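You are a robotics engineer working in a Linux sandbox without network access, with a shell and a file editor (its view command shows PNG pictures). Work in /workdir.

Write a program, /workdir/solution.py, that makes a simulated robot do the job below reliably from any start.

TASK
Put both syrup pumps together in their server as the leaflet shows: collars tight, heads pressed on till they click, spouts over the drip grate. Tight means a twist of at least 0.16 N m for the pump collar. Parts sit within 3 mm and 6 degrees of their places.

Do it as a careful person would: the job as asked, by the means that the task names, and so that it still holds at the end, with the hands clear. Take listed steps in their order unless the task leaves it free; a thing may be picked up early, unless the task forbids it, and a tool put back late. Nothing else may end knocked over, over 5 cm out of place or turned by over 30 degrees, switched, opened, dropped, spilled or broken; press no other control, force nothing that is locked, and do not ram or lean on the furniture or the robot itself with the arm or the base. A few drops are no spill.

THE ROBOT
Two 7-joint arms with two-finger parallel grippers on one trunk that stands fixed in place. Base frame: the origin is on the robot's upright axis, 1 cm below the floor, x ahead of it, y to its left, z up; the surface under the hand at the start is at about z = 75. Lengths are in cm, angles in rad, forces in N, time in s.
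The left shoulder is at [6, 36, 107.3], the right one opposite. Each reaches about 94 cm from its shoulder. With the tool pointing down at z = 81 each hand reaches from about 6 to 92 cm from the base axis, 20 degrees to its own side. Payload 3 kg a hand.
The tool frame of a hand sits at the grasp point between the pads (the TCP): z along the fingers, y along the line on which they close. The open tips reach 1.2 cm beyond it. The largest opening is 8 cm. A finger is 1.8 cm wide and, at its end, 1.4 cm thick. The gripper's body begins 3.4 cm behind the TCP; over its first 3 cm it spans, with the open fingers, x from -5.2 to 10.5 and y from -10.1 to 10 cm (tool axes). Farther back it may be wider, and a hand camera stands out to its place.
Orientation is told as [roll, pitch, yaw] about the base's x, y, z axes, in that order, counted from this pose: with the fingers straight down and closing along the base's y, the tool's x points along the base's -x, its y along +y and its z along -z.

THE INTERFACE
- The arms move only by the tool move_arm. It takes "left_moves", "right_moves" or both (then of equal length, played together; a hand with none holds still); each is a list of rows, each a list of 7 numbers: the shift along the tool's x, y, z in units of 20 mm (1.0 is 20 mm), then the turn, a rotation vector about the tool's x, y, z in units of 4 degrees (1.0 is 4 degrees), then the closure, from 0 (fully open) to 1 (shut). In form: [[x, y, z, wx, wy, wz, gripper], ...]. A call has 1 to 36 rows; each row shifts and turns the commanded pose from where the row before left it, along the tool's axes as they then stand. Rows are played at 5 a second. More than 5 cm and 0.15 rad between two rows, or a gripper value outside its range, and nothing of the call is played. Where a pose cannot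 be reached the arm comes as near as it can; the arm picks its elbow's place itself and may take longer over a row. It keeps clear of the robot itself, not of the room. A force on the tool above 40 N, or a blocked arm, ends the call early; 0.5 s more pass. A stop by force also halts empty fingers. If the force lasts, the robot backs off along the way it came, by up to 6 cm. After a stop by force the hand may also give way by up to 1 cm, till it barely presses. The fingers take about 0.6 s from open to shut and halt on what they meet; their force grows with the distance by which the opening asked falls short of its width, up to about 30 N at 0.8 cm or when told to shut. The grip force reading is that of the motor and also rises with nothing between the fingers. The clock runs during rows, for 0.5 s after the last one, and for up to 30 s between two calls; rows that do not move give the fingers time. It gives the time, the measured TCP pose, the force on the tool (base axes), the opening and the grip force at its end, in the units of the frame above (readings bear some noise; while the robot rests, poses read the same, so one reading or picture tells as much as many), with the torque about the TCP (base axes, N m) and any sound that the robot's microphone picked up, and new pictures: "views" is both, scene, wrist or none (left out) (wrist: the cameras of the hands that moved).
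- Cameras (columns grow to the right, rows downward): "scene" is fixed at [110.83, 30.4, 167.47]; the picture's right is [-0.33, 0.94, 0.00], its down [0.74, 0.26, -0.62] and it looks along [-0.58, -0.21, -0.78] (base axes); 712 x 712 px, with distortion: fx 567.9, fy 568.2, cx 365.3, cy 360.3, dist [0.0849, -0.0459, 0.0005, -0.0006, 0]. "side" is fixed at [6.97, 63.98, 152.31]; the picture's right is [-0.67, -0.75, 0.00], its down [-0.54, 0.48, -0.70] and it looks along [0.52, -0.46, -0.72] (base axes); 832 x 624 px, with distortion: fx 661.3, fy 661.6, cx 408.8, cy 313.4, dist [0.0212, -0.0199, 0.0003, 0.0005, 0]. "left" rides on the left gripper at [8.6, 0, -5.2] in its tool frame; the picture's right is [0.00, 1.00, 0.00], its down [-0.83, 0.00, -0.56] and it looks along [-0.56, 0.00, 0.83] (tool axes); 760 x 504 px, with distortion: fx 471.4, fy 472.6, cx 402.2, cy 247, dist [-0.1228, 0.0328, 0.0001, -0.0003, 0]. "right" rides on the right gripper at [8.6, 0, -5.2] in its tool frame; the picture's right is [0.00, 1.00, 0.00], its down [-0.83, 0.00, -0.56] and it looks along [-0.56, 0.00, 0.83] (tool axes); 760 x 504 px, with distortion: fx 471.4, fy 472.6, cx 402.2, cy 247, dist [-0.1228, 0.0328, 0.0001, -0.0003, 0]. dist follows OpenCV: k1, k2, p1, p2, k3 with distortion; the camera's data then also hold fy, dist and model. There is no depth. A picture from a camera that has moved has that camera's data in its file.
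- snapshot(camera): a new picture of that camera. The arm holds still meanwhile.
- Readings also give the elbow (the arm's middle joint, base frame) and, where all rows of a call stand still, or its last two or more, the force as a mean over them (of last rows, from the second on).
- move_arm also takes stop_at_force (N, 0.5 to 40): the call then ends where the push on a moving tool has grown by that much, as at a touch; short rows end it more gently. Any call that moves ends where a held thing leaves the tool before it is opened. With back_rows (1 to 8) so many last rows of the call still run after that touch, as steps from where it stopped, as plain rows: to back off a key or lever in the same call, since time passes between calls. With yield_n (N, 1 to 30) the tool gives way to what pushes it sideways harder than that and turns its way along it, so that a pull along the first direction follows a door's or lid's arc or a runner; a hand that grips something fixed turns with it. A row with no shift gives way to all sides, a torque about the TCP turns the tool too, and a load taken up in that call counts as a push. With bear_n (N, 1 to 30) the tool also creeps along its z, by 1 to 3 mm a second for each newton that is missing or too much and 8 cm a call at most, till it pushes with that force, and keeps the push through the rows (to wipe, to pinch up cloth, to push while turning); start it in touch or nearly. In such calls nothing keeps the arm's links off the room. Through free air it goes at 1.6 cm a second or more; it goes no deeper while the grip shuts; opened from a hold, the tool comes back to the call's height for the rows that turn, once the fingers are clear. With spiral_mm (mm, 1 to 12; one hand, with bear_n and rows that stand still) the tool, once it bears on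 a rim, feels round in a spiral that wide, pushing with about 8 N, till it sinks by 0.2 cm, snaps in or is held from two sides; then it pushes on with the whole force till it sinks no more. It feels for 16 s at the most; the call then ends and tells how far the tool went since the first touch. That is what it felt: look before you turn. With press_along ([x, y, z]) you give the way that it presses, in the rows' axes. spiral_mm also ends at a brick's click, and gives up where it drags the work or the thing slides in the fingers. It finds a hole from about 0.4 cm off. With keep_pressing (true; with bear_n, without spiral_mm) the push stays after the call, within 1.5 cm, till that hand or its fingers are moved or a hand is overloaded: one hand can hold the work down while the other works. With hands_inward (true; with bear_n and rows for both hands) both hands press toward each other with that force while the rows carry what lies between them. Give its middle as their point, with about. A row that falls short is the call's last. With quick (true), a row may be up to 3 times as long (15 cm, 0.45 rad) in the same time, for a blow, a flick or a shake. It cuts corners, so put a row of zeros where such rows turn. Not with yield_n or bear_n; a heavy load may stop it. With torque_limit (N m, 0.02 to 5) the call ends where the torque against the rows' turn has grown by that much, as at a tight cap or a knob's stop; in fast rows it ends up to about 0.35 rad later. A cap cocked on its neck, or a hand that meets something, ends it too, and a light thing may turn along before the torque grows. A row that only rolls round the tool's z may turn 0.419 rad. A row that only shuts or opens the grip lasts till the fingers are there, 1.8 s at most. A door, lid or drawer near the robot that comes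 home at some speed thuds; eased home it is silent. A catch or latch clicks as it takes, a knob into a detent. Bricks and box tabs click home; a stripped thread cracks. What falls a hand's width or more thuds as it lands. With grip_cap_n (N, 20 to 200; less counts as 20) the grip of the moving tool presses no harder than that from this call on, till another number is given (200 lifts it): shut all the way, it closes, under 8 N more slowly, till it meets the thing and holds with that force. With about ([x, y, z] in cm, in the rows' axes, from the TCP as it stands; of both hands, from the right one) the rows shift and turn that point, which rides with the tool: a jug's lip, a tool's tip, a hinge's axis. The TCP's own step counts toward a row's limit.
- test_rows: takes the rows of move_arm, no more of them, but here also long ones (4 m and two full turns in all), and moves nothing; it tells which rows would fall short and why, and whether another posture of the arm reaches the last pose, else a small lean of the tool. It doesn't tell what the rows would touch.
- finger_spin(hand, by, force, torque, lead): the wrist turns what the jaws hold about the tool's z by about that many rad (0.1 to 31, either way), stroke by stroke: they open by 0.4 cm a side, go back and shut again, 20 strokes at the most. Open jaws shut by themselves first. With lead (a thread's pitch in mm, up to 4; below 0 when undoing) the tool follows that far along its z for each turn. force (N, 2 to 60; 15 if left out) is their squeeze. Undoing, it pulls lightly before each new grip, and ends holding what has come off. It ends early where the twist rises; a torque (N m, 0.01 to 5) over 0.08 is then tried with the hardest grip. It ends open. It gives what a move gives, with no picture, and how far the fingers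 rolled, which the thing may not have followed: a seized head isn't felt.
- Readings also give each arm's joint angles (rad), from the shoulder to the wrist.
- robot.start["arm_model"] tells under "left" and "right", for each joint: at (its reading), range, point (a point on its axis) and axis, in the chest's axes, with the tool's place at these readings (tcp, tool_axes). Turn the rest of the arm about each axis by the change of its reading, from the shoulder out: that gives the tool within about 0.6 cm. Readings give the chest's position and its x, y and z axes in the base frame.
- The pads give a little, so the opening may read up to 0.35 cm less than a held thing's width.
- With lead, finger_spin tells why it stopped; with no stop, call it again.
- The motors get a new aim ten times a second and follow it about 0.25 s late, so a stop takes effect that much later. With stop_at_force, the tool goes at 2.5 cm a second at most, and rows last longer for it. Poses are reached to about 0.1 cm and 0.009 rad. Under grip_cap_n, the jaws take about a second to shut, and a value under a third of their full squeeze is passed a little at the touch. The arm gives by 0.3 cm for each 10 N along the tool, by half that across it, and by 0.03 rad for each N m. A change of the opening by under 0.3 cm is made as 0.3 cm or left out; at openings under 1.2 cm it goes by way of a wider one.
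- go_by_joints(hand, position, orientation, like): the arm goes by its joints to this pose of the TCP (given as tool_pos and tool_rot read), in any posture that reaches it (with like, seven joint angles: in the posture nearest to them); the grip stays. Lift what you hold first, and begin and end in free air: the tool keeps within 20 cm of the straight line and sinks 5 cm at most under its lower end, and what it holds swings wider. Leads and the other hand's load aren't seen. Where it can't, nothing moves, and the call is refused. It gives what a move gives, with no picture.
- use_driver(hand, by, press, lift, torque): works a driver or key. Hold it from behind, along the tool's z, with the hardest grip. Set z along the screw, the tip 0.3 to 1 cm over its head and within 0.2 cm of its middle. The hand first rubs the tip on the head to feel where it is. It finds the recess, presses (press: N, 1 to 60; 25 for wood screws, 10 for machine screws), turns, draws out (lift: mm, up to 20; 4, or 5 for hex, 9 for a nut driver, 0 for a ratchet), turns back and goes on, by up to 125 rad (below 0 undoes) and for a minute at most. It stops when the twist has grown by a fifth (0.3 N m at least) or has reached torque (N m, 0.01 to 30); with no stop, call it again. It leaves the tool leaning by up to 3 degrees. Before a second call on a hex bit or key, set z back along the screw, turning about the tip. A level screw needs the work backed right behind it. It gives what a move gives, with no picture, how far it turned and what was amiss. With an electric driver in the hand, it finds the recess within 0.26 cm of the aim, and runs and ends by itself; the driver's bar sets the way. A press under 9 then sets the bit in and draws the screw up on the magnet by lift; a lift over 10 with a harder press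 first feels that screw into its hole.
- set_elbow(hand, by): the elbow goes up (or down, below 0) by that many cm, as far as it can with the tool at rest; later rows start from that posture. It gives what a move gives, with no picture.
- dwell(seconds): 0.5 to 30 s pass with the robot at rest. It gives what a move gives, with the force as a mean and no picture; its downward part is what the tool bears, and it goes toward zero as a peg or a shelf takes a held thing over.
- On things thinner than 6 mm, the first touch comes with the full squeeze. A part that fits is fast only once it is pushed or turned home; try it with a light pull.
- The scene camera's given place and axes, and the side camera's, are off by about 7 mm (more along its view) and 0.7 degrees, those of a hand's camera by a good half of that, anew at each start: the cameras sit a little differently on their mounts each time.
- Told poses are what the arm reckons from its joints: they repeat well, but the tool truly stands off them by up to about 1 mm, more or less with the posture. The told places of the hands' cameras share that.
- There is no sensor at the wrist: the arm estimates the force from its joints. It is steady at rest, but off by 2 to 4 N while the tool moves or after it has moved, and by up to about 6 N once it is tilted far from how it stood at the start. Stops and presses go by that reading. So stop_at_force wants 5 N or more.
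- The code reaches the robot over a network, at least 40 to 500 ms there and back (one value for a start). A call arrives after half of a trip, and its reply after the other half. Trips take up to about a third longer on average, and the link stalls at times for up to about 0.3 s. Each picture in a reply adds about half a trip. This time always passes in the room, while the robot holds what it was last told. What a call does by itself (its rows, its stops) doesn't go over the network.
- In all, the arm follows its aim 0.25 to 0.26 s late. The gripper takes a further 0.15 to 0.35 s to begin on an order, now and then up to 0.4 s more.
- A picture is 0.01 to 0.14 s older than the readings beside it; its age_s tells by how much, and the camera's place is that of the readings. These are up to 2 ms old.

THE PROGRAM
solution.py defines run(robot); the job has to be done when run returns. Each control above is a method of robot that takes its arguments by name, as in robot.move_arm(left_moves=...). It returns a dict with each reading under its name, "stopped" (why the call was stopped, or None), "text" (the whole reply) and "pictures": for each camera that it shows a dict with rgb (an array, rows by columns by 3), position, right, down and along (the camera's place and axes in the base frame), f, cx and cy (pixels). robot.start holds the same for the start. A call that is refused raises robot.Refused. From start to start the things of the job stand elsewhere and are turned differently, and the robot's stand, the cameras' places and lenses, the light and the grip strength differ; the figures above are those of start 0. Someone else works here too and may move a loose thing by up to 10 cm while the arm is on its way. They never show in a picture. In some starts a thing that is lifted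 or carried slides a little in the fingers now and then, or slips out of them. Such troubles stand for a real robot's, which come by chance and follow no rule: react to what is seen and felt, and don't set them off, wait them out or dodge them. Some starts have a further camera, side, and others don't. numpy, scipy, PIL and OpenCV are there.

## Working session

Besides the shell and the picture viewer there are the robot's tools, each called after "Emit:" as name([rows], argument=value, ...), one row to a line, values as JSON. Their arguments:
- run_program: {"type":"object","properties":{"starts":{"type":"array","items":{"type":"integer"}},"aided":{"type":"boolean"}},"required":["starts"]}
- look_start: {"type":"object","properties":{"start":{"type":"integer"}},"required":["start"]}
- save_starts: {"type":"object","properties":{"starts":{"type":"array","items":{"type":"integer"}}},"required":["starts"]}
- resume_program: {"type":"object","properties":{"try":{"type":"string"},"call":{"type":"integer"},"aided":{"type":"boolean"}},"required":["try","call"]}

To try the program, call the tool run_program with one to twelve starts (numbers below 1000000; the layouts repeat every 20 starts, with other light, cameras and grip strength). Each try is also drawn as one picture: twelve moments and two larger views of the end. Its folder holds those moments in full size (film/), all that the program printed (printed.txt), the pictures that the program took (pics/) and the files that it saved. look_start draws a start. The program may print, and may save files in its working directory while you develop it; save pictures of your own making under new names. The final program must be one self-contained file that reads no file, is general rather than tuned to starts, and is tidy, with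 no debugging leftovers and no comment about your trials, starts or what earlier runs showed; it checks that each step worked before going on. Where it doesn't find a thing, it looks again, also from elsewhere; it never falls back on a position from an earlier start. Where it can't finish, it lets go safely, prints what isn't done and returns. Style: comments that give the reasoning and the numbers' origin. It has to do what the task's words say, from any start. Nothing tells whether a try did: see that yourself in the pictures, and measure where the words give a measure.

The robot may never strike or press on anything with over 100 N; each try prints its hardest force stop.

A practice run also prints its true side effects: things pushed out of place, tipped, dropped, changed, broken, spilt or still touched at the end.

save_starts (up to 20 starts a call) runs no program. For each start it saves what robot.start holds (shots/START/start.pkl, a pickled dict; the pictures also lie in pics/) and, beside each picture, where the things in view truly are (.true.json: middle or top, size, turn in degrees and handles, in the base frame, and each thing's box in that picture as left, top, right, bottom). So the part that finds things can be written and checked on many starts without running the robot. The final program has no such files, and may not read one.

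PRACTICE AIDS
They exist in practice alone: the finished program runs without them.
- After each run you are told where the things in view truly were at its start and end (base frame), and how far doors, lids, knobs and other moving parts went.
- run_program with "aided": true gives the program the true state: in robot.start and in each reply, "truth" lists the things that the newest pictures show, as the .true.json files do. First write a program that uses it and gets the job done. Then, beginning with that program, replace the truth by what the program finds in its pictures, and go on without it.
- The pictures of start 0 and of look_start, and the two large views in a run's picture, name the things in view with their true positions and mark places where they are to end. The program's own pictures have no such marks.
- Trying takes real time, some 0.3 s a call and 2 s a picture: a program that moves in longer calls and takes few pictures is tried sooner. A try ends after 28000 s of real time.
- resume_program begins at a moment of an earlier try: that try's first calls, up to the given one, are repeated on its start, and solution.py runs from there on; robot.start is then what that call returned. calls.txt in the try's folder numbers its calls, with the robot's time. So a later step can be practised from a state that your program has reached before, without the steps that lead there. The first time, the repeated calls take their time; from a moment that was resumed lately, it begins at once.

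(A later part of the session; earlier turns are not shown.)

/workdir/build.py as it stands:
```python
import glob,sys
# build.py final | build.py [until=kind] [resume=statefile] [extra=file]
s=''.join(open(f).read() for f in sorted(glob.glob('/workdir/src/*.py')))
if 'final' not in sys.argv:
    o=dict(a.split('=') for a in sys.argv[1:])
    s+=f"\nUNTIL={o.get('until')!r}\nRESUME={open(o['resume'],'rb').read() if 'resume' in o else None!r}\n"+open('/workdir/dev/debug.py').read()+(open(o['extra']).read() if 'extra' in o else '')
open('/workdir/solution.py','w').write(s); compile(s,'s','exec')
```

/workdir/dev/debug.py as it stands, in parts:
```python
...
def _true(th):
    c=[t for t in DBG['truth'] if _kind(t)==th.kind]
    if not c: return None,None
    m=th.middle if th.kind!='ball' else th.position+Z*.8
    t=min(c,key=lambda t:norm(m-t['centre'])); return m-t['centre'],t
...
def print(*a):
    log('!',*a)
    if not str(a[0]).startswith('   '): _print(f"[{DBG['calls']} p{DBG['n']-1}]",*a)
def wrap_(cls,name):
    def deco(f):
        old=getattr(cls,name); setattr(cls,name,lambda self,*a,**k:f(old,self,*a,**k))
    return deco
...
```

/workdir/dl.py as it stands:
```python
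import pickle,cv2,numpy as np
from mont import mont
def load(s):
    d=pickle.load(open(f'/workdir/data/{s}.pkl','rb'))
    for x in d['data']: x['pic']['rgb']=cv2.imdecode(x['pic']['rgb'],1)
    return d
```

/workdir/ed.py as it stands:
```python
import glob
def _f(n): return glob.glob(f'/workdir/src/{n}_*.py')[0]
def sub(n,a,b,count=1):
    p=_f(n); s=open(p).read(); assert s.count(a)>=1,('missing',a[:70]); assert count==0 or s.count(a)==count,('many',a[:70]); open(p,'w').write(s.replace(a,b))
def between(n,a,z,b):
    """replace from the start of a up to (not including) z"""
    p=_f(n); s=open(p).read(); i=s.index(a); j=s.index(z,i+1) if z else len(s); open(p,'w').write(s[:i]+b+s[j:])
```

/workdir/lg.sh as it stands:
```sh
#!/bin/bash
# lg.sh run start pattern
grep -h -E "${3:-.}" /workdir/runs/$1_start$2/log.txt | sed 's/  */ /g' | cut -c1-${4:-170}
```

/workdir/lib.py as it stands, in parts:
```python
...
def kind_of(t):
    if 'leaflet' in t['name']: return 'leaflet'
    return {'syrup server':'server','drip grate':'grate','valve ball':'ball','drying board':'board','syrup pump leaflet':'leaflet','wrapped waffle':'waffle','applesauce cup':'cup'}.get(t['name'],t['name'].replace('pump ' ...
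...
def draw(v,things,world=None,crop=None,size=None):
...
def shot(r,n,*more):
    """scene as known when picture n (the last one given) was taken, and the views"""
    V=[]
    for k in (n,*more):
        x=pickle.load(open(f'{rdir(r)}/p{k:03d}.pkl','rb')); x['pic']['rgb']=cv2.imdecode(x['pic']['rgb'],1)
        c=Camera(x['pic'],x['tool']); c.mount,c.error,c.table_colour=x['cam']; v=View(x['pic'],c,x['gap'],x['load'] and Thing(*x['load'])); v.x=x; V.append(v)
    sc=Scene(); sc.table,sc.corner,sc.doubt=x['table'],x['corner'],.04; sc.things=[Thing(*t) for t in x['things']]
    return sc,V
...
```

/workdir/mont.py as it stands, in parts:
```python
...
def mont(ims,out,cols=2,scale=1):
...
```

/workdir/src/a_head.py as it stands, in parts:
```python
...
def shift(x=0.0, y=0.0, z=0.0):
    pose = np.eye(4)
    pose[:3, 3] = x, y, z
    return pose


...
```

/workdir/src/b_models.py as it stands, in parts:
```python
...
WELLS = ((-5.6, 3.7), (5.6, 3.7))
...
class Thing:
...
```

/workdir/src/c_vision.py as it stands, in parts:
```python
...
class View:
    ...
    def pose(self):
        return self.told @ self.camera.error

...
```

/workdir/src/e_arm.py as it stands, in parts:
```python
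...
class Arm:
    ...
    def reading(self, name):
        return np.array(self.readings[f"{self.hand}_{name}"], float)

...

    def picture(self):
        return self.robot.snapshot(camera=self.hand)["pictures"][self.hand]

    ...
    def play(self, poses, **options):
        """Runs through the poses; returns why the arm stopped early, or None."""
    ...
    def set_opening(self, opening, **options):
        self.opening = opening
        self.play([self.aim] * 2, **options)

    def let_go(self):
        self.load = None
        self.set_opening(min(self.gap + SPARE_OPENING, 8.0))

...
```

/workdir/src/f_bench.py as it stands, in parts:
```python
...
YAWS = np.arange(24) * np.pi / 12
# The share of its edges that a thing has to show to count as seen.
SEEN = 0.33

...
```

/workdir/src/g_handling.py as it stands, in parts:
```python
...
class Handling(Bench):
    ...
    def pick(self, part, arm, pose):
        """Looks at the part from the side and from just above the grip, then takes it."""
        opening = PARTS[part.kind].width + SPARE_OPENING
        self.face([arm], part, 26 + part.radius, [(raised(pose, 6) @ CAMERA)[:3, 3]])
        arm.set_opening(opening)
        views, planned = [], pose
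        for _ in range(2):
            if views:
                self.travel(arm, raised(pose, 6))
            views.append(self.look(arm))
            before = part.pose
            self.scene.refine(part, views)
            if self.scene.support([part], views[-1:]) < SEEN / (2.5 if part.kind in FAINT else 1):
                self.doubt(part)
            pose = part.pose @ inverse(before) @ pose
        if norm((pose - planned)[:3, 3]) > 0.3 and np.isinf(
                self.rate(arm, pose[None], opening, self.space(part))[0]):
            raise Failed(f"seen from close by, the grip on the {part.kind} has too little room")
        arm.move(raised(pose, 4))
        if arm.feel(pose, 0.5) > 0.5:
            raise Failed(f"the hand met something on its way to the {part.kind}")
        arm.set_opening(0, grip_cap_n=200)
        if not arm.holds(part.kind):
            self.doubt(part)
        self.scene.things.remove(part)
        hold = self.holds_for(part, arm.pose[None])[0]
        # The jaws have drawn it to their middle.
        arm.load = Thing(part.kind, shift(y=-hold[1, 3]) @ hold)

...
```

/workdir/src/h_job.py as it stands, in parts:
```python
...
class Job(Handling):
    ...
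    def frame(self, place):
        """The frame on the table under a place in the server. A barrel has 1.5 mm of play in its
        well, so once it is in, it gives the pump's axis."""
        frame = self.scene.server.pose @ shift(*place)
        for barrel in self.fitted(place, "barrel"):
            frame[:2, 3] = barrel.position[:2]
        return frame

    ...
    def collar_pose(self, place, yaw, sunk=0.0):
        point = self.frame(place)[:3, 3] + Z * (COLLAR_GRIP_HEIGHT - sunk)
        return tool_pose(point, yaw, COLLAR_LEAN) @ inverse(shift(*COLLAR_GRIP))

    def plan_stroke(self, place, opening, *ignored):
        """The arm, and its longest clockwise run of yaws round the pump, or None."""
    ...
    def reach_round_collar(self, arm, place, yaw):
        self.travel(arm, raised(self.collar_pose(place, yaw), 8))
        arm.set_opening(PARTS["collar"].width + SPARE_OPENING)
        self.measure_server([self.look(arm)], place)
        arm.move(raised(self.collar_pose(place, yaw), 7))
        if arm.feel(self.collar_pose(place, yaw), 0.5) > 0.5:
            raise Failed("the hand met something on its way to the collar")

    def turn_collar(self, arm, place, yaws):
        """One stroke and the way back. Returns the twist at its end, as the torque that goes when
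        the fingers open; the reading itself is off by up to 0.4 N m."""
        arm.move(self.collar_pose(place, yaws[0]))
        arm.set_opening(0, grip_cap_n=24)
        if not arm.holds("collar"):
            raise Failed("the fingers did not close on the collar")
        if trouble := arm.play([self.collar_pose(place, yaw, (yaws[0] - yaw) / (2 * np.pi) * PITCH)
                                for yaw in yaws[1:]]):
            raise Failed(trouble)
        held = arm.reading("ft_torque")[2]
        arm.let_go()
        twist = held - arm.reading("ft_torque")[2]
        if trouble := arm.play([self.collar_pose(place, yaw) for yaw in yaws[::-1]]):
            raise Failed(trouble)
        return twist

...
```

```bash
cd /workdir && python3 - <<'EOF'
from ed import *
sub('f','''# The share of its edges that a thing has to show to count as seen.
SEEN = 0.33''','''# The share of its edges that a thing has to show to count as seen; the bare table gives 0.1.
SEEN = 0.26''')
sub('g','SEEN / (2.5 if','SEEN / (2 if')
sub('e','''    def picture(self):''','''    def twist_about(self, point):
        """The torque on the tool about the vertical through the point, in N m."""
        lever = (self.pose[:3, 3] - point) / 100
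        return (self.reading("ft_torque") + np.cross(lever, self.reading("force")))[2]

    def picture(self):''')
sub('h','''        held = arm.reading("ft_torque")[2]
        arm.let_go()
        twist = held - arm.reading("ft_torque")[2]''','''        axis = self.frame(place)[:3, 3]
        held = arm.twist_about(axis)
        arm.let_go()
        twist = held - arm.twist_about(axis)''')
EOF
cat runs/025*/log.txt | grep -o -E 'gap [0-9.]+ [a-z]+' | awk '{print $3}' | sort | uniq -c; cat > dev/x5.py <<'EOF'

@wrap_(Job,'finish_collar')
def _(old,self,collar):
    old(self,collar); place=collar.fitted; arm,yaws=self.plan_stroke(place,5.9); axis=self.frame(place)[:3,3]
    def yaw(): arm.picture(); return _true(collar)[1]['yaw']
    def stroke(y0,sign,cap,n,d):
        self.reach_round_collar(arm,place,y0); t0=arm.twist_about(axis); a=yaw(); arm.set_opening(0,grip_cap_n=cap); o=[]
        for k in range(n):
            arm.play([self.collar_pose(place,y0+sign*d*k)]); o.append(f'{arm.twist_about(axis)-t0:.2f}'+(f'({yaw()-a:.0f})' if k%2 else ''))
        t1=arm.twist_about(axis); arm.let_go(); print('sign',sign,'cap',cap,*o,'letgo',round(t1-arm.twist_about(axis),2),arm.heard)
    if place==WELLS[0]:
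        stroke(yaws[-2],1,200,20,.02)
    else:
        stroke(yaws[0],-1,200,30,.04); stroke(yaws[0],-1,200,30,.04)
EOF
python3 build.py until=head resume=runs/022_start4/state348.pkl extra=dev/x5.py
```

```text
     16 snap
     14 thud
```

Emit:
resume_program(try="022_start4", call=348, aided=true)

```text
start 4: the program ran to its end; ended at 3621 s after 1685 calls; force stops 2, the hardest at 160 N; side effects: none; picture: runs/026_start4/film.png
truly, at the start (base frame, cm): syrup server middle [59.4, 17.3, 80.2], turned -89.0 degrees; drip grate middle [38.7, 14.3, 75.5], turned -88.0 degrees; pump barrel middle [77.1, 32.0, 80.4], turned 112.0 degrees; valve ball middle [49.9, -23.0, 75.4], turned -10.0 degrees; pump spring middle [40.5, -7.3, 76.8], turned 67.0 degrees; pump plunger middle [68.7, -10.3, 79.8], turned -34.0 degrees; pump barrel middle [74.5, 47.6, 80.4], turned 125.0 degrees; valve ball middle [38.3, -18.4, 75.4], turned -167.0 degrees; pump spring middle [61.3, 1.4, 76.8], turned -58.0 degrees; pump plunger middle [67.6, -15.1, 79.8], turned 174.0 degrees; pump collar middle [49.2, 34.4, 75.7], turned 53.0 degrees; pump head middle [39.5, 38.2, 76.0], turned -13.0 degrees; pump collar middle [64.1, 42.1, 75.7], turned 1.0 degrees; pump head middle [49.3, 51.9, 76.0], turned 76.0 degrees; drying board middle [65.9, -12.4, 75.6], turned -99.0 degrees; wrapped waffle middle [59.6, -42.5, 75.7], turned -6.0 degrees
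truly, at the end (base frame, cm): syrup server middle [60.3, 17.2, 80.2], turned -92.0 degrees; drip grate middle [54.4, 17.4, 76.4], turned -92.0 degrees; pump barrel middle [64.1, 22.7, 82.2], turned 89.0 degrees; pump spring middle [64.2, 22.6, 82.0], turned 126.0 degrees; pump plunger middle [64.1, 22.7, 88.7], turned -35.0 degrees; pump barrel middle [63.7, 11.5, 82.2], turned 88.0 degrees; pump spring middle [63.8, 11.5, 82.0], turned -49.0 degrees; pump plunger middle [63.7, 11.7, 88.7], turned 177.0 degrees; pump collar middle [63.6, 11.7, 89.1], turned 51.0 degrees; pump head middle [39.5, 38.2, 76.0], turned -13.0 degrees; pump collar middle [64.1, 22.7, 87.4], turned 20.0 degrees; pump head middle [49.3, 51.9, 76.0], turned 76.0 degrees; breakfast box right side middle [42.8, -72.7, 74.7], turned to 0.0 degrees (shut 90.0, open 0.0); breakfast box right front ear middle [42.9, -61.0, 74.7], turned to -0.0 degrees (shut 90.0, open 0.0); breakfast box right back ear middle [42.7, -84.3, 74.7], turned to 0.0 degrees (shut 90.0, open 0.0)
truly, parts that move: breakfast box right side turns from 90 (shut) to 0 (open) degrees: 0 at the start, 0 to 0 on the way, 0 at the end; breakfast box right front ear turns from 90 (shut) to 0 (open) degrees: -0 at the start, -0 to -0 on the way, -0 at the end; breakfast box right back ear turns from 90 (shut) to 0 (open) degrees: 0 at the start, 0 to 0 on the way, 0 at the end; breakfast box front wall turns from 90 (shut) to 0 (open) degrees: -0 at the start, -0 to -0 on the way, -0 at the end; breakfast box wall top turns from 90 (shut) to 0 (open) degrees: -0 at the start, -0 to -0 on the way, -0 at the end; breakfast box inner wall turns from 90 (shut) to 0 (open) degrees: 0 at the start, 0 to 0 on the way, 0 at the end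; breakfast box left front ear turns from 90 (shut) to 0 (open) degrees: -0 at the start, -0 to -0 on the way, -0 at the end
[179 p22] sign 1 cap 200 -0.03 -0.10(2) -0.18 -0.36(3) -0.33 -0.44(6) -0.27 -0.37(8) -0.32 -0.30(11) -0.52 -0.48(13) -0.47 -0.42(15) -0.42 -0.21(18) -0.27 -0.32(20) -0.37 -0.21(22) letgo -0.1 
[193 p24] collar: the collar is no longer between the fingers
[430 p34] collar: the collar does not come tight
[635 p37] collar: the collar does not come tight
[845 p40] collar: the collar does not come tight
[1050 p43] collar: the collar does not come tight
[1260 p46] collar: the collar does not come tight
[1475 p49] collar: the collar does not come tight
[1680 p52] collar: the collar does not come tight
[1680 p52] Stopped: the collar could not be fitted. Not done: collar, head, head.
```

```bash
cd /workdir; ./lg.sh 026 4 '^\[(18[0-9]|19[0-9]|2[0-4][0-9]) ' 200 | grep -v grip24 | head -24; ./lg.sh 026 4 'passed its limit' 220 | head -3; python3 -c "
from lib import *
ims=[]
for n in (23,24,25,26,27,28,29,30,32,33):
    sc,(v,)=shot('026_4',n); c=[t for t in v.x['truth'] if kind_of(t)=='collar' and abs(t['centre'][2]-87.4)>.3]
    if not c: continue
    t=c[0]; print(n,t['centre'],t['tilt']); p=Thing('collar',shift(*t['centre'])@shift(z=-1.1)); ims.append(draw(v,[],sc.things,p,300))
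mont(ims,'v/a.png',5,1)"
```

```text
[191 p24] . l stop7 z 1.67 off [ 0.05 -0.03 -0.09] F [0.8 0.2 2.1] gap 5.71 
[192 p24] . l grip200 z 1.67 off [ 0.04 -0.03 -0.09] F [0.9 0.4 2. ] gap 4.54 
[192 p24] picked collar [-0.02 0.06 0.05] a0.0 t0/0 42.1
[193 p24] . l z 23.9 off [ 0.01 -0.07 0.14] F [ 1.1 -0.7 0.7] gap 3.54 thud EXC 
[193 p24] ! collar: the collar is no longer between the fingers
[204 p27] pick collar left [45.61 35.48 74.54] lean 0.2 
[214 p29] . l stop7 z 1.76 off [0.03 0.04 0. ] F [0.4 1.5 1.9] gap 5.92 
[215 p29] . l grip200 z 1.76 off [0.01 0.05 0. ] F [0.7 0.5 1.2] gap 4.56 
[215 p29] picked collar - 42.0
[220 p30] server [-0.05 -0.01 0.06] a0.3 t0/0 [ 0.02 -0.05 0.06] a0.4 t0/0 0.92
[220 p30] load collar None [ 0.15 -0.05 -0.01] a0.0 t179/0 -> [ 0.33 -0.04 -0.52] a0.0 t179/5
[223 p31] server [-0.04 0.01 0.06] a0.3 t0/0 [ 0.03 -0.02 0.06] a0.4 t0/0 0.92
[223 p31] load collar None [ 0.27 0.06 -0.43] a0.0 t175/0 -> [ 0.27 0.06 -0.42] a0.0 t175/0
[225 p31] . l stop7 z 20.23 off [ 0.04 -0.02 4.96] F [0.7 0.2 2.1] gap 4.51 STOP 6 /28 
[226 p31] . l stop7 z 20.22 off [ 0.05 -0.02 4.95] F [0.5 0.2 1.9] gap 4.51 STOP 4 /25 
[227 p31] . l bear10 z 20.19 off [ 0.06 -0.03 -0.03] F [0.7 0.4 8.1] gap 4.51 
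[228 p31] . l bear4 z 20.2 off [ 0.02 0. -0.02] F [-0.2 0.3 3.7] gap 4.51 
[229 p31] . l bear10 z 15.23 off [ 0.13 0.2 -4.97] F [-0.3 1.6 4.7] gap 4.49 stopped in row 25 (left hand): it sank and bears again, or is held from two sides; the commanded pose is now the measured o
[237 p33] server [ 0.02 -0.04 0.05] a0.3 t0/0 [0.08 0.03 0.05] a0.2 t0/0 0.78
[237 p33] inspect collar [0. 0. 1.43] [0. 0. 1.57] [ 0.14 0.04 -0.32] a0.0 t180/0 [13.46 15.66]
[243 p34] server [ 0.01 -0. 0.07] a0.3 t0/0 [-0.04 0.07 0.06] a0.2 t0/0 0.88
[245 p34] . l stop7 z 13.65 off [-0.06 -0.02 0.01] F [ 1.5 -1.1 1.6] gap 5.78 
[1157 p46] . l grip24 z 13.64 off [-0.02 0.03 -0. ] F [ 1.3 -1.1 0.5] gap 4.44 stopped in row 1 (left hand): the force on the tool passed its limit at 40 N (the readings are from after the stop); the commanded pose is no
23 [49.2, 34.4, 75.7] 0
24 [49.2, 34.4, 75.7] 0
30 [63.6, 11.6, 96.6] 179
32 [63.7, 11.7, 89.1] 180
33 [63.7, 11.7, 89.1] 180
```

View /workdir/v/a.png

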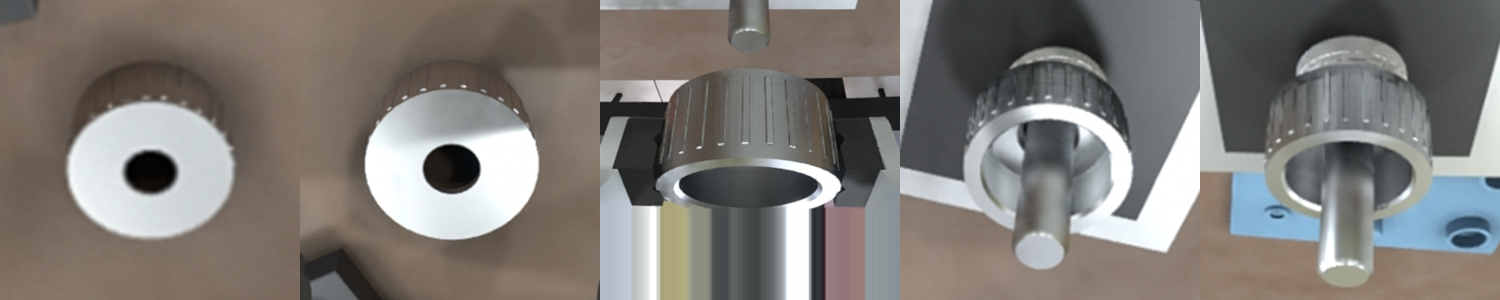

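```bash
cd /workdir && for f in runs/0*/log.txt; do grep -H -B3 -A1 'no longer between' $f | sed 's/runs.//;s/_start/_/;s/.log.txt//;s/  */ /g' | grep -v 'no longer' | cut -c1-150; done; cat runs/0*/log.txt | grep ' picked ' | awk '{print $4}' | sort | uniq -c | tr '\n' ' '
```

```text
019_0-[175 p8] . l grip200 z 1.78 off [-0.03 -0.05 0.02] F [1.1 0.6 1.6] gap 4.45 
019_0-[175 p8] picked collar [-0.13 -0.05 0.06] a0.0 t0/0 30.4
019_0-[176 p8] . l z 11.65 off [ -0.02 0.04 -12.11] F [ 2.6 -0.5 0.5] gap 1.4 EXC 
019_0-[184 p11] pick collar left [48.96 41.47 74.87] lean 0.2 
020_4-[254 p68] . l grip200 z 3.96 off [-0.11 -0.09 0.07] F [-1.3 -1. 2.2] gap 2.23 
020_4-[254 p68] picked spring [ 0.01 -0.02 0.04] a0.0 t0/0 42.7
020_4-[255 p68] . l z 13.59 off [ 0.01 -0.06 -6.3 ] F [ 1.5 -1.6 1.4] gap 0.0 EXC 
020_4-[264 p71] pick spring left [61.29 1.28 74.53] lean 0.6 
025_0-[276 p55] . l grip200 z 3.93 off [-0.05 -0.01 0.03] F [-0.4 0.5 1. ] gap 2.21 
025_0-[276 p55] picked spring [0.09 0.06 0.06] a0.0 t0/0 30.0
025_0-[277 p55] . l z 14.78 off [ 0.04 0.03 -5.12] F [0.6 2. 0.4] gap 0.0 EXC 
025_0-[289 p58] pick spring left [ 35.01 -21.59 76.01] lean 0.8 lies
025_8-[361 p70] . r grip200 z 1.6 off [0.03 0.03 0. ] F [1. 0.6 0.4] gap 4.48 
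025_8-[361 p70] picked collar [-0.07 -0.06 0.02] a0.0 t0/0 33.9
025_8-[362 p70] . r z 11.45 off [ 0.01 -0.03 -12.15] F [-0.3 1.3 -1. ] gap 0.0 EXC 
025_8-[374 p73] pick collar right [48.27 17.36 73.08] lean 0.0 
--
025_8-[516 p89] . r grip200 z 1.62 off [ 0. -0.02 0.02] F [0.8 0.5 2.2] gap 4.52 
025_8-[516 p89] picked collar [ 0.01 -0.06 0.02] a0.0 t0/0 34.1
025_8-[517 p89] . r z 12.09 off [ 0.04 -0.08 -11.51] F [-0.1 0.8 -1.2] gap 0.56 EXC 
025_8-[528 p92] pick collar right [37.88 31.03 73.08] lean 0.0 
026_4-[192 p24] . l grip200 z 1.67 off [ 0.04 -0.03 -0.09] F [0.9 0.4 2. ] gap 4.54 
026_4-[192 p24] picked collar [-0.02 0.06 0.05] a0.0 t0/0 42.1
026_4-[193 p24] . l z 23.9 off [ 0.01 -0.07 0.14] F [ 1.1 -0.7 0.7] gap 3.54 thud EXC 
026_4-[204 p27] pick collar left [45.61 35.48 74.54] lean 0.2 
     33 ball      36 barrel      35 collar      20 grate      24 head      33 plunger      33 spring 
```

```bash
cd /workdir && wc -l src/*.py && cat src/a_head.py src/b_models.py
```

```text
  103 src/a_head.py
  264 src/b_models.py
  479 src/c_vision.py
   50 src/d_space.py
  263 src/e_arm.py
  147 src/f_bench.py
  291 src/g_handling.py
  354 src/h_job.py
 1951 total
"""Puts both syrup pumps together in their server, in the order of the leaflet:
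grate, barrels, balls, springs, plungers, collars, heads.

Every thing is a small model of boxes, cylinders and balls. The same models are
fitted to the hand cameras' pictures and drawn into a height map, against which
every grip and path is planned. Lengths are in cm, angles in rad, forces in N.
"""
import itertools
from dataclasses import dataclass
from functools import cache, cached_property, partial

import cv2
import numpy as np
from scipy import ndimage
from scipy.spatial.transform import Rotation


class Failed(Exception):
    """A step did not work; the text says what was seen or felt."""


# --------------------------------------------------------------------- poses

X, Y, Z = np.eye(3)
# The tool's axes at zero roll, pitch and yaw.
FINGERS_DOWN = np.diag([-1.0, 1.0, -1.0, 1.0])


def shift(x=0.0, y=0.0, z=0.0):
    pose = np.eye(4)
    pose[:3, 3] = x, y, z
    return pose


def turn(vector):
    pose = np.eye(4)
    pose[:3, :3] = Rotation.from_rotvec(vector).as_matrix()
    return pose


def inverse(pose):
    return np.linalg.inv(pose)


def apply(pose, points):
    """Points moved by one pose, or by each of a stack of poses."""
    return points @ np.swapaxes(pose[..., :3, :3], -1, -2) + pose[..., None, :3, 3]


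def rotation_vector(pose):
    return Rotation.from_matrix(pose[..., :3, :3]).as_rotvec()


def angle_between(first, second):
    return norm(rotation_vector(inverse(first) @ second))


def heading(pose):
    return np.arctan2(pose[1, 0], pose[0, 0])


def norm(vectors):
    return np.linalg.norm(vectors, axis=-1)


def unit(vectors):
    return vectors / (norm(vectors)[..., None] + 1e-12)


def wrap(angle, period=2 * np.pi):
    return (angle + period / 2) % period - period / 2


def tool_pose(position, yaw, lean=0.0):
    """A positive lean brings the wrist out along the yaw and the camera up."""
    return shift(*position) @ turn(Z * yaw) @ turn(Y * lean) @ FINGERS_DOWN


def raised(pose, height):
    return shift(z=height) @ pose


def straight(start, end, step, angle_step=0.13):
    """Evenly spaced poses after start, up to end."""
    move = end[:3, 3] - start[:3, 3]
    spin = rotation_vector(inverse(start) @ end)
    count = int(np.ceil(max(norm(move) / step, norm(spin) / angle_step, 1)))
    return [shift(*move * f) @ start @ turn(spin * f) for f in np.arange(1, count + 1) / count]


def spaced(low, high, step):
    return np.linspace(low, high, int(np.ceil((high - low) / step - 1e-9)) + 1)


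def lattice(*axes):
    return np.stack(np.meshgrid(*axes, indexing="ij"), -1)


def circle(count):
    angles = np.arange(count) * 2 * np.pi / count
    return np.c_[np.cos(angles), np.sin(angles), np.zeros(count)]


# -------------------------------------------------------------------- models

(TABLE, WHITE, BLACK, STEEL, MIRROR, HOLE, SHADE, RED, LABEL, BLUE, PEG, COIL, SHINE, PAPER, FOOD,
 ANYTHING, ROBOT) = range(17)


class Solid:
    """A convex body about the origin of its frame; faces across z have the material `cap`."""

    def __init__(self, frame, half, cap, side=None):
        self.frame, self.half = frame, np.array(half, float)
        self.cap, self.side = cap, cap if side is None else side
        self.corners = lattice(*[(-h, h) for h in self.half]).reshape(-1, 3)

    def moved(self, pose):
        return type(self)(pose @ self.frame, self.half, self.cap, self.side)

    def slab(self, axis, origin, rays):
        slope = np.where(abs(rays[:, axis]) < 1e-9, 1e-9, rays[:, axis])
        middle, half = -origin[..., axis] / slope, self.half[axis] / abs(slope)
        return middle - half, middle + half

    def round_span(self, origin, rays):
        a, b = (rays ** 2).sum(-1) + 1e-12, (rays * origin).sum(-1)
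        square = b * b - a * ((origin ** 2).sum(-1) - self.half[0] ** 2)
        root = np.where(square > 0, np.sqrt(abs(square)), -np.inf)
        return (-b - root) / a, (-b + root) / a

    def hit(self, origin, rays):
        """How far along each ray the body begins (inf for a miss), and its material there."""
        side_in, side_out = self.side_span(origin, rays)
        cap_in, cap_out = self.slab(2, origin, rays)
        enter = np.maximum(side_in, cap_in)
        met = (enter < np.minimum(side_out, cap_out)) & (enter > 0)
        return np.where(met, enter, np.inf), np.where(cap_in > side_in, self.cap, self.side)


class Box(Solid):
    def side_span(self, origin, rays):
        (x_in, x_out), (y_in, y_out) = self.slab(0, origin, rays), self.slab(1, origin, rays)
        return np.maximum(x_in, y_in), np.minimum(x_out, y_out)

    def edges(self, eye, step):
        """Points on the lines that can show as edges, and their directions."""
        points, directions = [], []
        for axis in range(3):
            count = int(2 * self.half[axis] / step)
            axes = [(-h, h) if h > 0.02 else (h,) for h in self.half]
            axes[axis] = (np.arange(count) - (count - 1) / 2) * step
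            points.append(lattice(*axes).reshape(-1, 3))
            directions.append(np.tile(np.eye(3)[axis], (len(points[-1]), 1)))
        return np.vstack(points), np.vstack(directions)

    def skin(self, step):
        points = lattice(*[spaced(-h, h, step) for h in self.half]).reshape(-1, 3)
        return points[(abs(points) > self.half - 1e-6).any(1)]


class Cylinder(Solid):
    def side_span(self, origin, rays):
        return self.round_span(origin[..., :2], rays[:, :2])

    def rim(self, step):
        return circle(max(12, int(2 * np.pi * self.half[0] / step)))

    def edges(self, eye, step):
        radius, _, half = self.half
        rim = self.rim(step)
        ends = (-half, half) if half > 0.02 else (half,)
        points = [rim * radius + Z * end for end in ends]
        directions = [np.cross(Z, rim) for _ in ends]
        if norm(eye[:2]) > radius:
            count = int(2 * half / step)
            line = np.outer((np.arange(count) - (count - 1) / 2) * step, Z)
            for sign in (-1, 1):
                angle = np.arctan2(eye[1], eye[0]) + sign * np.arccos(radius / norm(eye[:2]))
                points.append(line + radius * np.array([np.cos(angle), np.sin(angle), 0]))
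                directions.append(np.tile(Z, (count, 1)))
        return np.vstack(points), np.vstack(directions)

    def skin(self, step):
        radius, _, half = self.half
        rim = self.rim(step) * radius
        return np.vstack([rim + Z * z for z in spaced(-half, half, step)]
                         + [rim[::2] / 2 + Z * z for z in (-half, half)])


class Ball(Solid):
    def side_span(self, origin, rays):
        return self.round_span(origin, rays)

    def edges(self, eye, step):
        across = unit(np.cross(eye, X + 0.1 * Y))
        rim = circle(16) @ [across, np.cross(unit(eye), across), unit(eye)]
        return rim * self.half[0], np.cross(unit(eye), rim)

    def skin(self, step):
        return unit(Box.skin(self, step)) * self.half[0]


def box(x, y, z, cap, side=None, frame=np.eye(4)):
    spans = np.array([x, y, z], float)
    return Box(frame @ shift(*spans.mean(1)), np.ptp(spans, axis=1) / 2, cap, side)


def cylinder(radius, low, high, cap, side=None, frame=np.eye(4)):
    return Cylinder(frame @ shift(z=(low + high) / 2), (radius, radius, (high - low) / 2),
                    cap, side)


# All sizes are measured on the parts themselves. Each frame has its origin under the part
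# as it stands upright. The server's front, and so the spouts, face its -y. Holes are drawn
# as thin dark patches. Steel that faces up mirrors the bright ceiling (STEEL), upright steel
# mirrors the table (MIRROR).
TABLE_DEPTH, WORK_WIDTH = 70, 115
WELLS = ((-5.6, 3.7), (5.6, 3.7))
SERVER_TOP = 11.2
RECESS_Y, RECESS_FLOOR, TRAY_RIM = -5.9, 0.9, 1.6
SHAPES = {
    "server": [box((-11.8, 11.8), (-2.3, 9.7), (0, SERVER_TOP), STEEL, MIRROR),
               box((-11.8, 11.8), (-9.7, -2.3), (0, TRAY_RIM), BLACK),
               box((-11.0, 11.0), (-2.32, -2.3), (2.7, 10.3), LABEL)]
    + [box((x - 3.8, x + 3.8), (y - 3.8, y + 3.8), (SERVER_TOP, SERVER_TOP + 0.01), HOLE)
       for x, y in WELLS],
    "grate": [box((-10, 10), (-2.8, 2.8), (0, 1.8), STEEL, MIRROR)],
    "barrel": [cylinder(2.7, 0, 0.4, WHITE), cylinder(1.7, 0.4, 11.6, WHITE),
               box((-3.65, 3.65), (-3.65, 3.65), (8.7, 9.45), BLACK),
               box((-4.4, 4.4), (-4.4, 4.4), (9.45, 9.8), BLACK),
               cylinder(1.25, 11.6, 11.61, SHADE)],
    # Of the 1.6 cm ball only the part that mirrors the ceiling stands out. By the law of
    # reflection that looks like a ball of 0.7 times its size, 0.37 radii above its middle.
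    "ball": [Ball(shift(z=1.09), (0.56, 0.56, 0.56), SHINE)],
    "spring": [cylinder(1.12, 0, 4.5, COIL)],
    "plunger": [cylinder(0.95, 0, 0.3, WHITE), cylinder(1.2, 0.3, 2.8, WHITE),
                cylinder(0.7, 2.8, 8.65, MIRROR), cylinder(0.6, 8.65, 8.8, STEEL)],
    "collar": [cylinder(2.3, 0, 2.2, STEEL, MIRROR), cylinder(0.75, 2.2, 2.21, HOLE),
               cylinder(1.8, -0.01, 0, MIRROR)],
    "head": [cylinder(1.7, 0, 2.8, RED),
             cylinder(0.46, 1.5, 9.6, RED, frame=shift(z=1.8) @ turn(X * np.pi / 2)),
             cylinder(0.45, 0, 1.8, RED, frame=shift(y=-9.55))],
    "board": [box((-8, 8), (-10, 10), (0, 0.8), BLUE)]
    + [cylinder(radius, 0.8, top, BLUE, PEG, shift(x, y)) for x in (-4, 4)
       for y, radius, top in ((6.8, 1.65, 1.6), (-0.2, 0.75, 2.0), (-6.8, 0.9, 1.1))],
    "leaflet": [box((-21, 21), (0, 30.5), (-0.03, 0), PAPER,
                    frame=shift(y=-9.6, z=0.1) @ turn(X * np.pi / 3)),
                box((-21, 21), (-9.5, 9.65), (0, 0.03), PAPER)],
    "waffle": [box((-4.1, 4.1), (-2.75, 2.75), (0, 2.2), FOOD),
               box((0.2, 3.7), (-2.3, 2.3), (2.2, 2.21), PAPER)],
    "cup": [cylinder(2.7, 0, 3.4, FOOD)],
    # From the table's near left corner: whatever shows past the edges of the work place, and a
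    # block as high as a leaflet round what stands at the back of the next one.
    "floor": [box(x, y, (-0.01, 0), ANYTHING) for x, y in (
        ((-150, 0), (-250, 0)), ((TABLE_DEPTH, 250), (-250, 0)), ((-150, 250), (0, 150)),
        ((0, TABLE_DEPTH), (-250, -WORK_WIDTH)))],
    "neighbour": [box((40, TABLE_DEPTH), (-WORK_WIDTH - 40, -WORK_WIDTH), (0, 27), ANYTHING)],
}
SURROUNDINGS = ("floor", "neighbour")
# How many there are of each, in the order of the search: large and plain things first.
COUNTS = {"board": 1, "server": 1, "leaflet": 1, "grate": 1, "barrel": 2, "head": 2, "cup": 1,
          "waffle": 1, "collar": 2, "plunger": 2, "spring": 2, "ball": 2}
SHARP_EDGED = ("board", "server", "grate", "barrel", "collar")
FAINT = ("spring", "ball")  # bright wire and a mirror show little of their outlines
SOFT = ("waffle", "cup")  # known by their colour alone

# The hand in the tool's frame, measured on pictures of one hand taken by the other: body,
# the block on its back, camera, camera strut, wrist.
PALM = 3.45
FINGER_TIP = 1.2
HAND = [box((-2.0, 2.0), (-10.2, 10.2), (-6.0, -PALM), ROBOT),
        box((-2.7, 2.7), (-10.4, 10.4), (-15.0, -6.0), ROBOT),
        box((-5.2, -2.0), (-1.6, 1.6), (-8.2, -4.5), ROBOT),
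        box((-1.35, 1.35), (-1.35, 1.35), (-2.6, 0), ROBOT,
            frame=shift(8.65, 0, -5.3) @ turn(Y * -0.596)),
        box((2.7, 8.5), (-0.5, 0.5), (-9.8, -7.2), ROBOT),
        cylinder(4.6, -29.0, -11.0, WHITE)]
# The camera's frame (picture right, picture down, view) in the tool's frame, as told.
CAMERA = shift(8.68, 0, -5.2) @ turn(Y * -0.597) @ turn(Z * np.pi / 2)


def fingers(gap, margin=0.0):
    """The finger's end and its knuckle on either side of this opening."""
    frames = [turn(Z * angle) @ shift(y=gap / 2) for angle in (0, np.pi)]
    return [Box(solid.frame, solid.half + margin, ROBOT) for frame in frames for solid in (
        box((-0.9, 0.9), (0, 1.45), (-0.8, FINGER_TIP), ROBOT, frame=frame),
        box((-1.05, 1.05), (0.9, 2.7), (-PALM, -0.8), ROBOT, frame=frame))]


@dataclass(eq=False)
class Thing:
    kind: str
    pose: np.ndarray
    solids: list = None
    fitted: tuple = None  # once a part sits in the server: its place there

    def __post_init__(self):
        self.solids = self.solids or SHAPES[self.kind]

    @property
    def position(self):
        return self.pose[:3, 3]

    @property
    def lies(self):
        return abs(self.pose[2, 2]) < 0.7

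    @cached_property
    def bounds(self):
        corners = np.vstack([apply(s.frame, s.corners) for s in self.solids])
        return np.array([corners.min(0), corners.max(0)])

    @property
    def middle(self):
        return apply(self.pose, self.bounds).mean(0)

    @cached_property
    def radius(self):
        return norm(np.ptp(self.bounds, axis=0)) / 2


def skin(solids, step):
    return np.vstack([apply(solid.frame, solid.skin(step)) for solid in solids])


def cast(things, origin, rays):
    """For each unit ray: distance, material and index of the first thing that it meets."""
    depth = np.full(len(rays), np.inf)
    material, owner = np.full(len(rays), TABLE), np.full(len(rays), -1)
    origin = np.broadcast_to(origin, rays.shape)
    for index, thing in enumerate(things):
        offset = thing.middle - origin
        miss = np.einsum("ij,ij->i", offset, offset) - np.einsum("ij,ij->i", offset, rays) ** 2
        close = np.flatnonzero(miss < thing.radius ** 2)
        if len(close) == 0:
            continue
        starts, ways = origin[close], rays[close]
        for solid in thing.solids:
            frame = thing.pose @ solid.frame
            axes = frame[:3, :3]
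            distance, face = solid.hit((starts - frame[:3, 3]) @ axes, ways @ axes)
            nearer = distance < depth[close]
            won = close[nearer]
            depth[won], material[won], owner[won] = distance[nearer], face[nearer], index
    return depth, material, owner


def lying(kind, tilt):
    """The part tipped about its x axis and set down on the ground, its middle over the origin."""
    tipped = Thing(kind, turn(X * tilt))
    lowest = apply(tipped.pose, skin(tipped.solids, 0.2))[:, 2].min()
    return shift(*-tipped.middle[:2], -lowest) @ tipped.pose


# The ways a thing can rest, each with the turn about the vertical after which it looks the
# same (0 for a round thing). The tilts follow from the widths of the two ends.
UPRIGHT = np.eye(4)
RESTS = {kind: [(UPRIGHT, 2 * np.pi)] for kind in SHAPES} | {
    "grate": [(UPRIGHT, np.pi)],
    "barrel": [(UPRIGHT, np.pi / 2), (lying("barrel", 1.39), 2 * np.pi)],
    "ball": [(UPRIGHT, 0)],
    "spring": [(UPRIGHT, 0), (lying("spring", np.pi / 2), np.pi)],
    "plunger": [(UPRIGHT, 0), (lying("plunger", 1.655), 2 * np.pi)],
    "collar": [(UPRIGHT, 0)],
    "cup": [(UPRIGHT, 0)],
}
```

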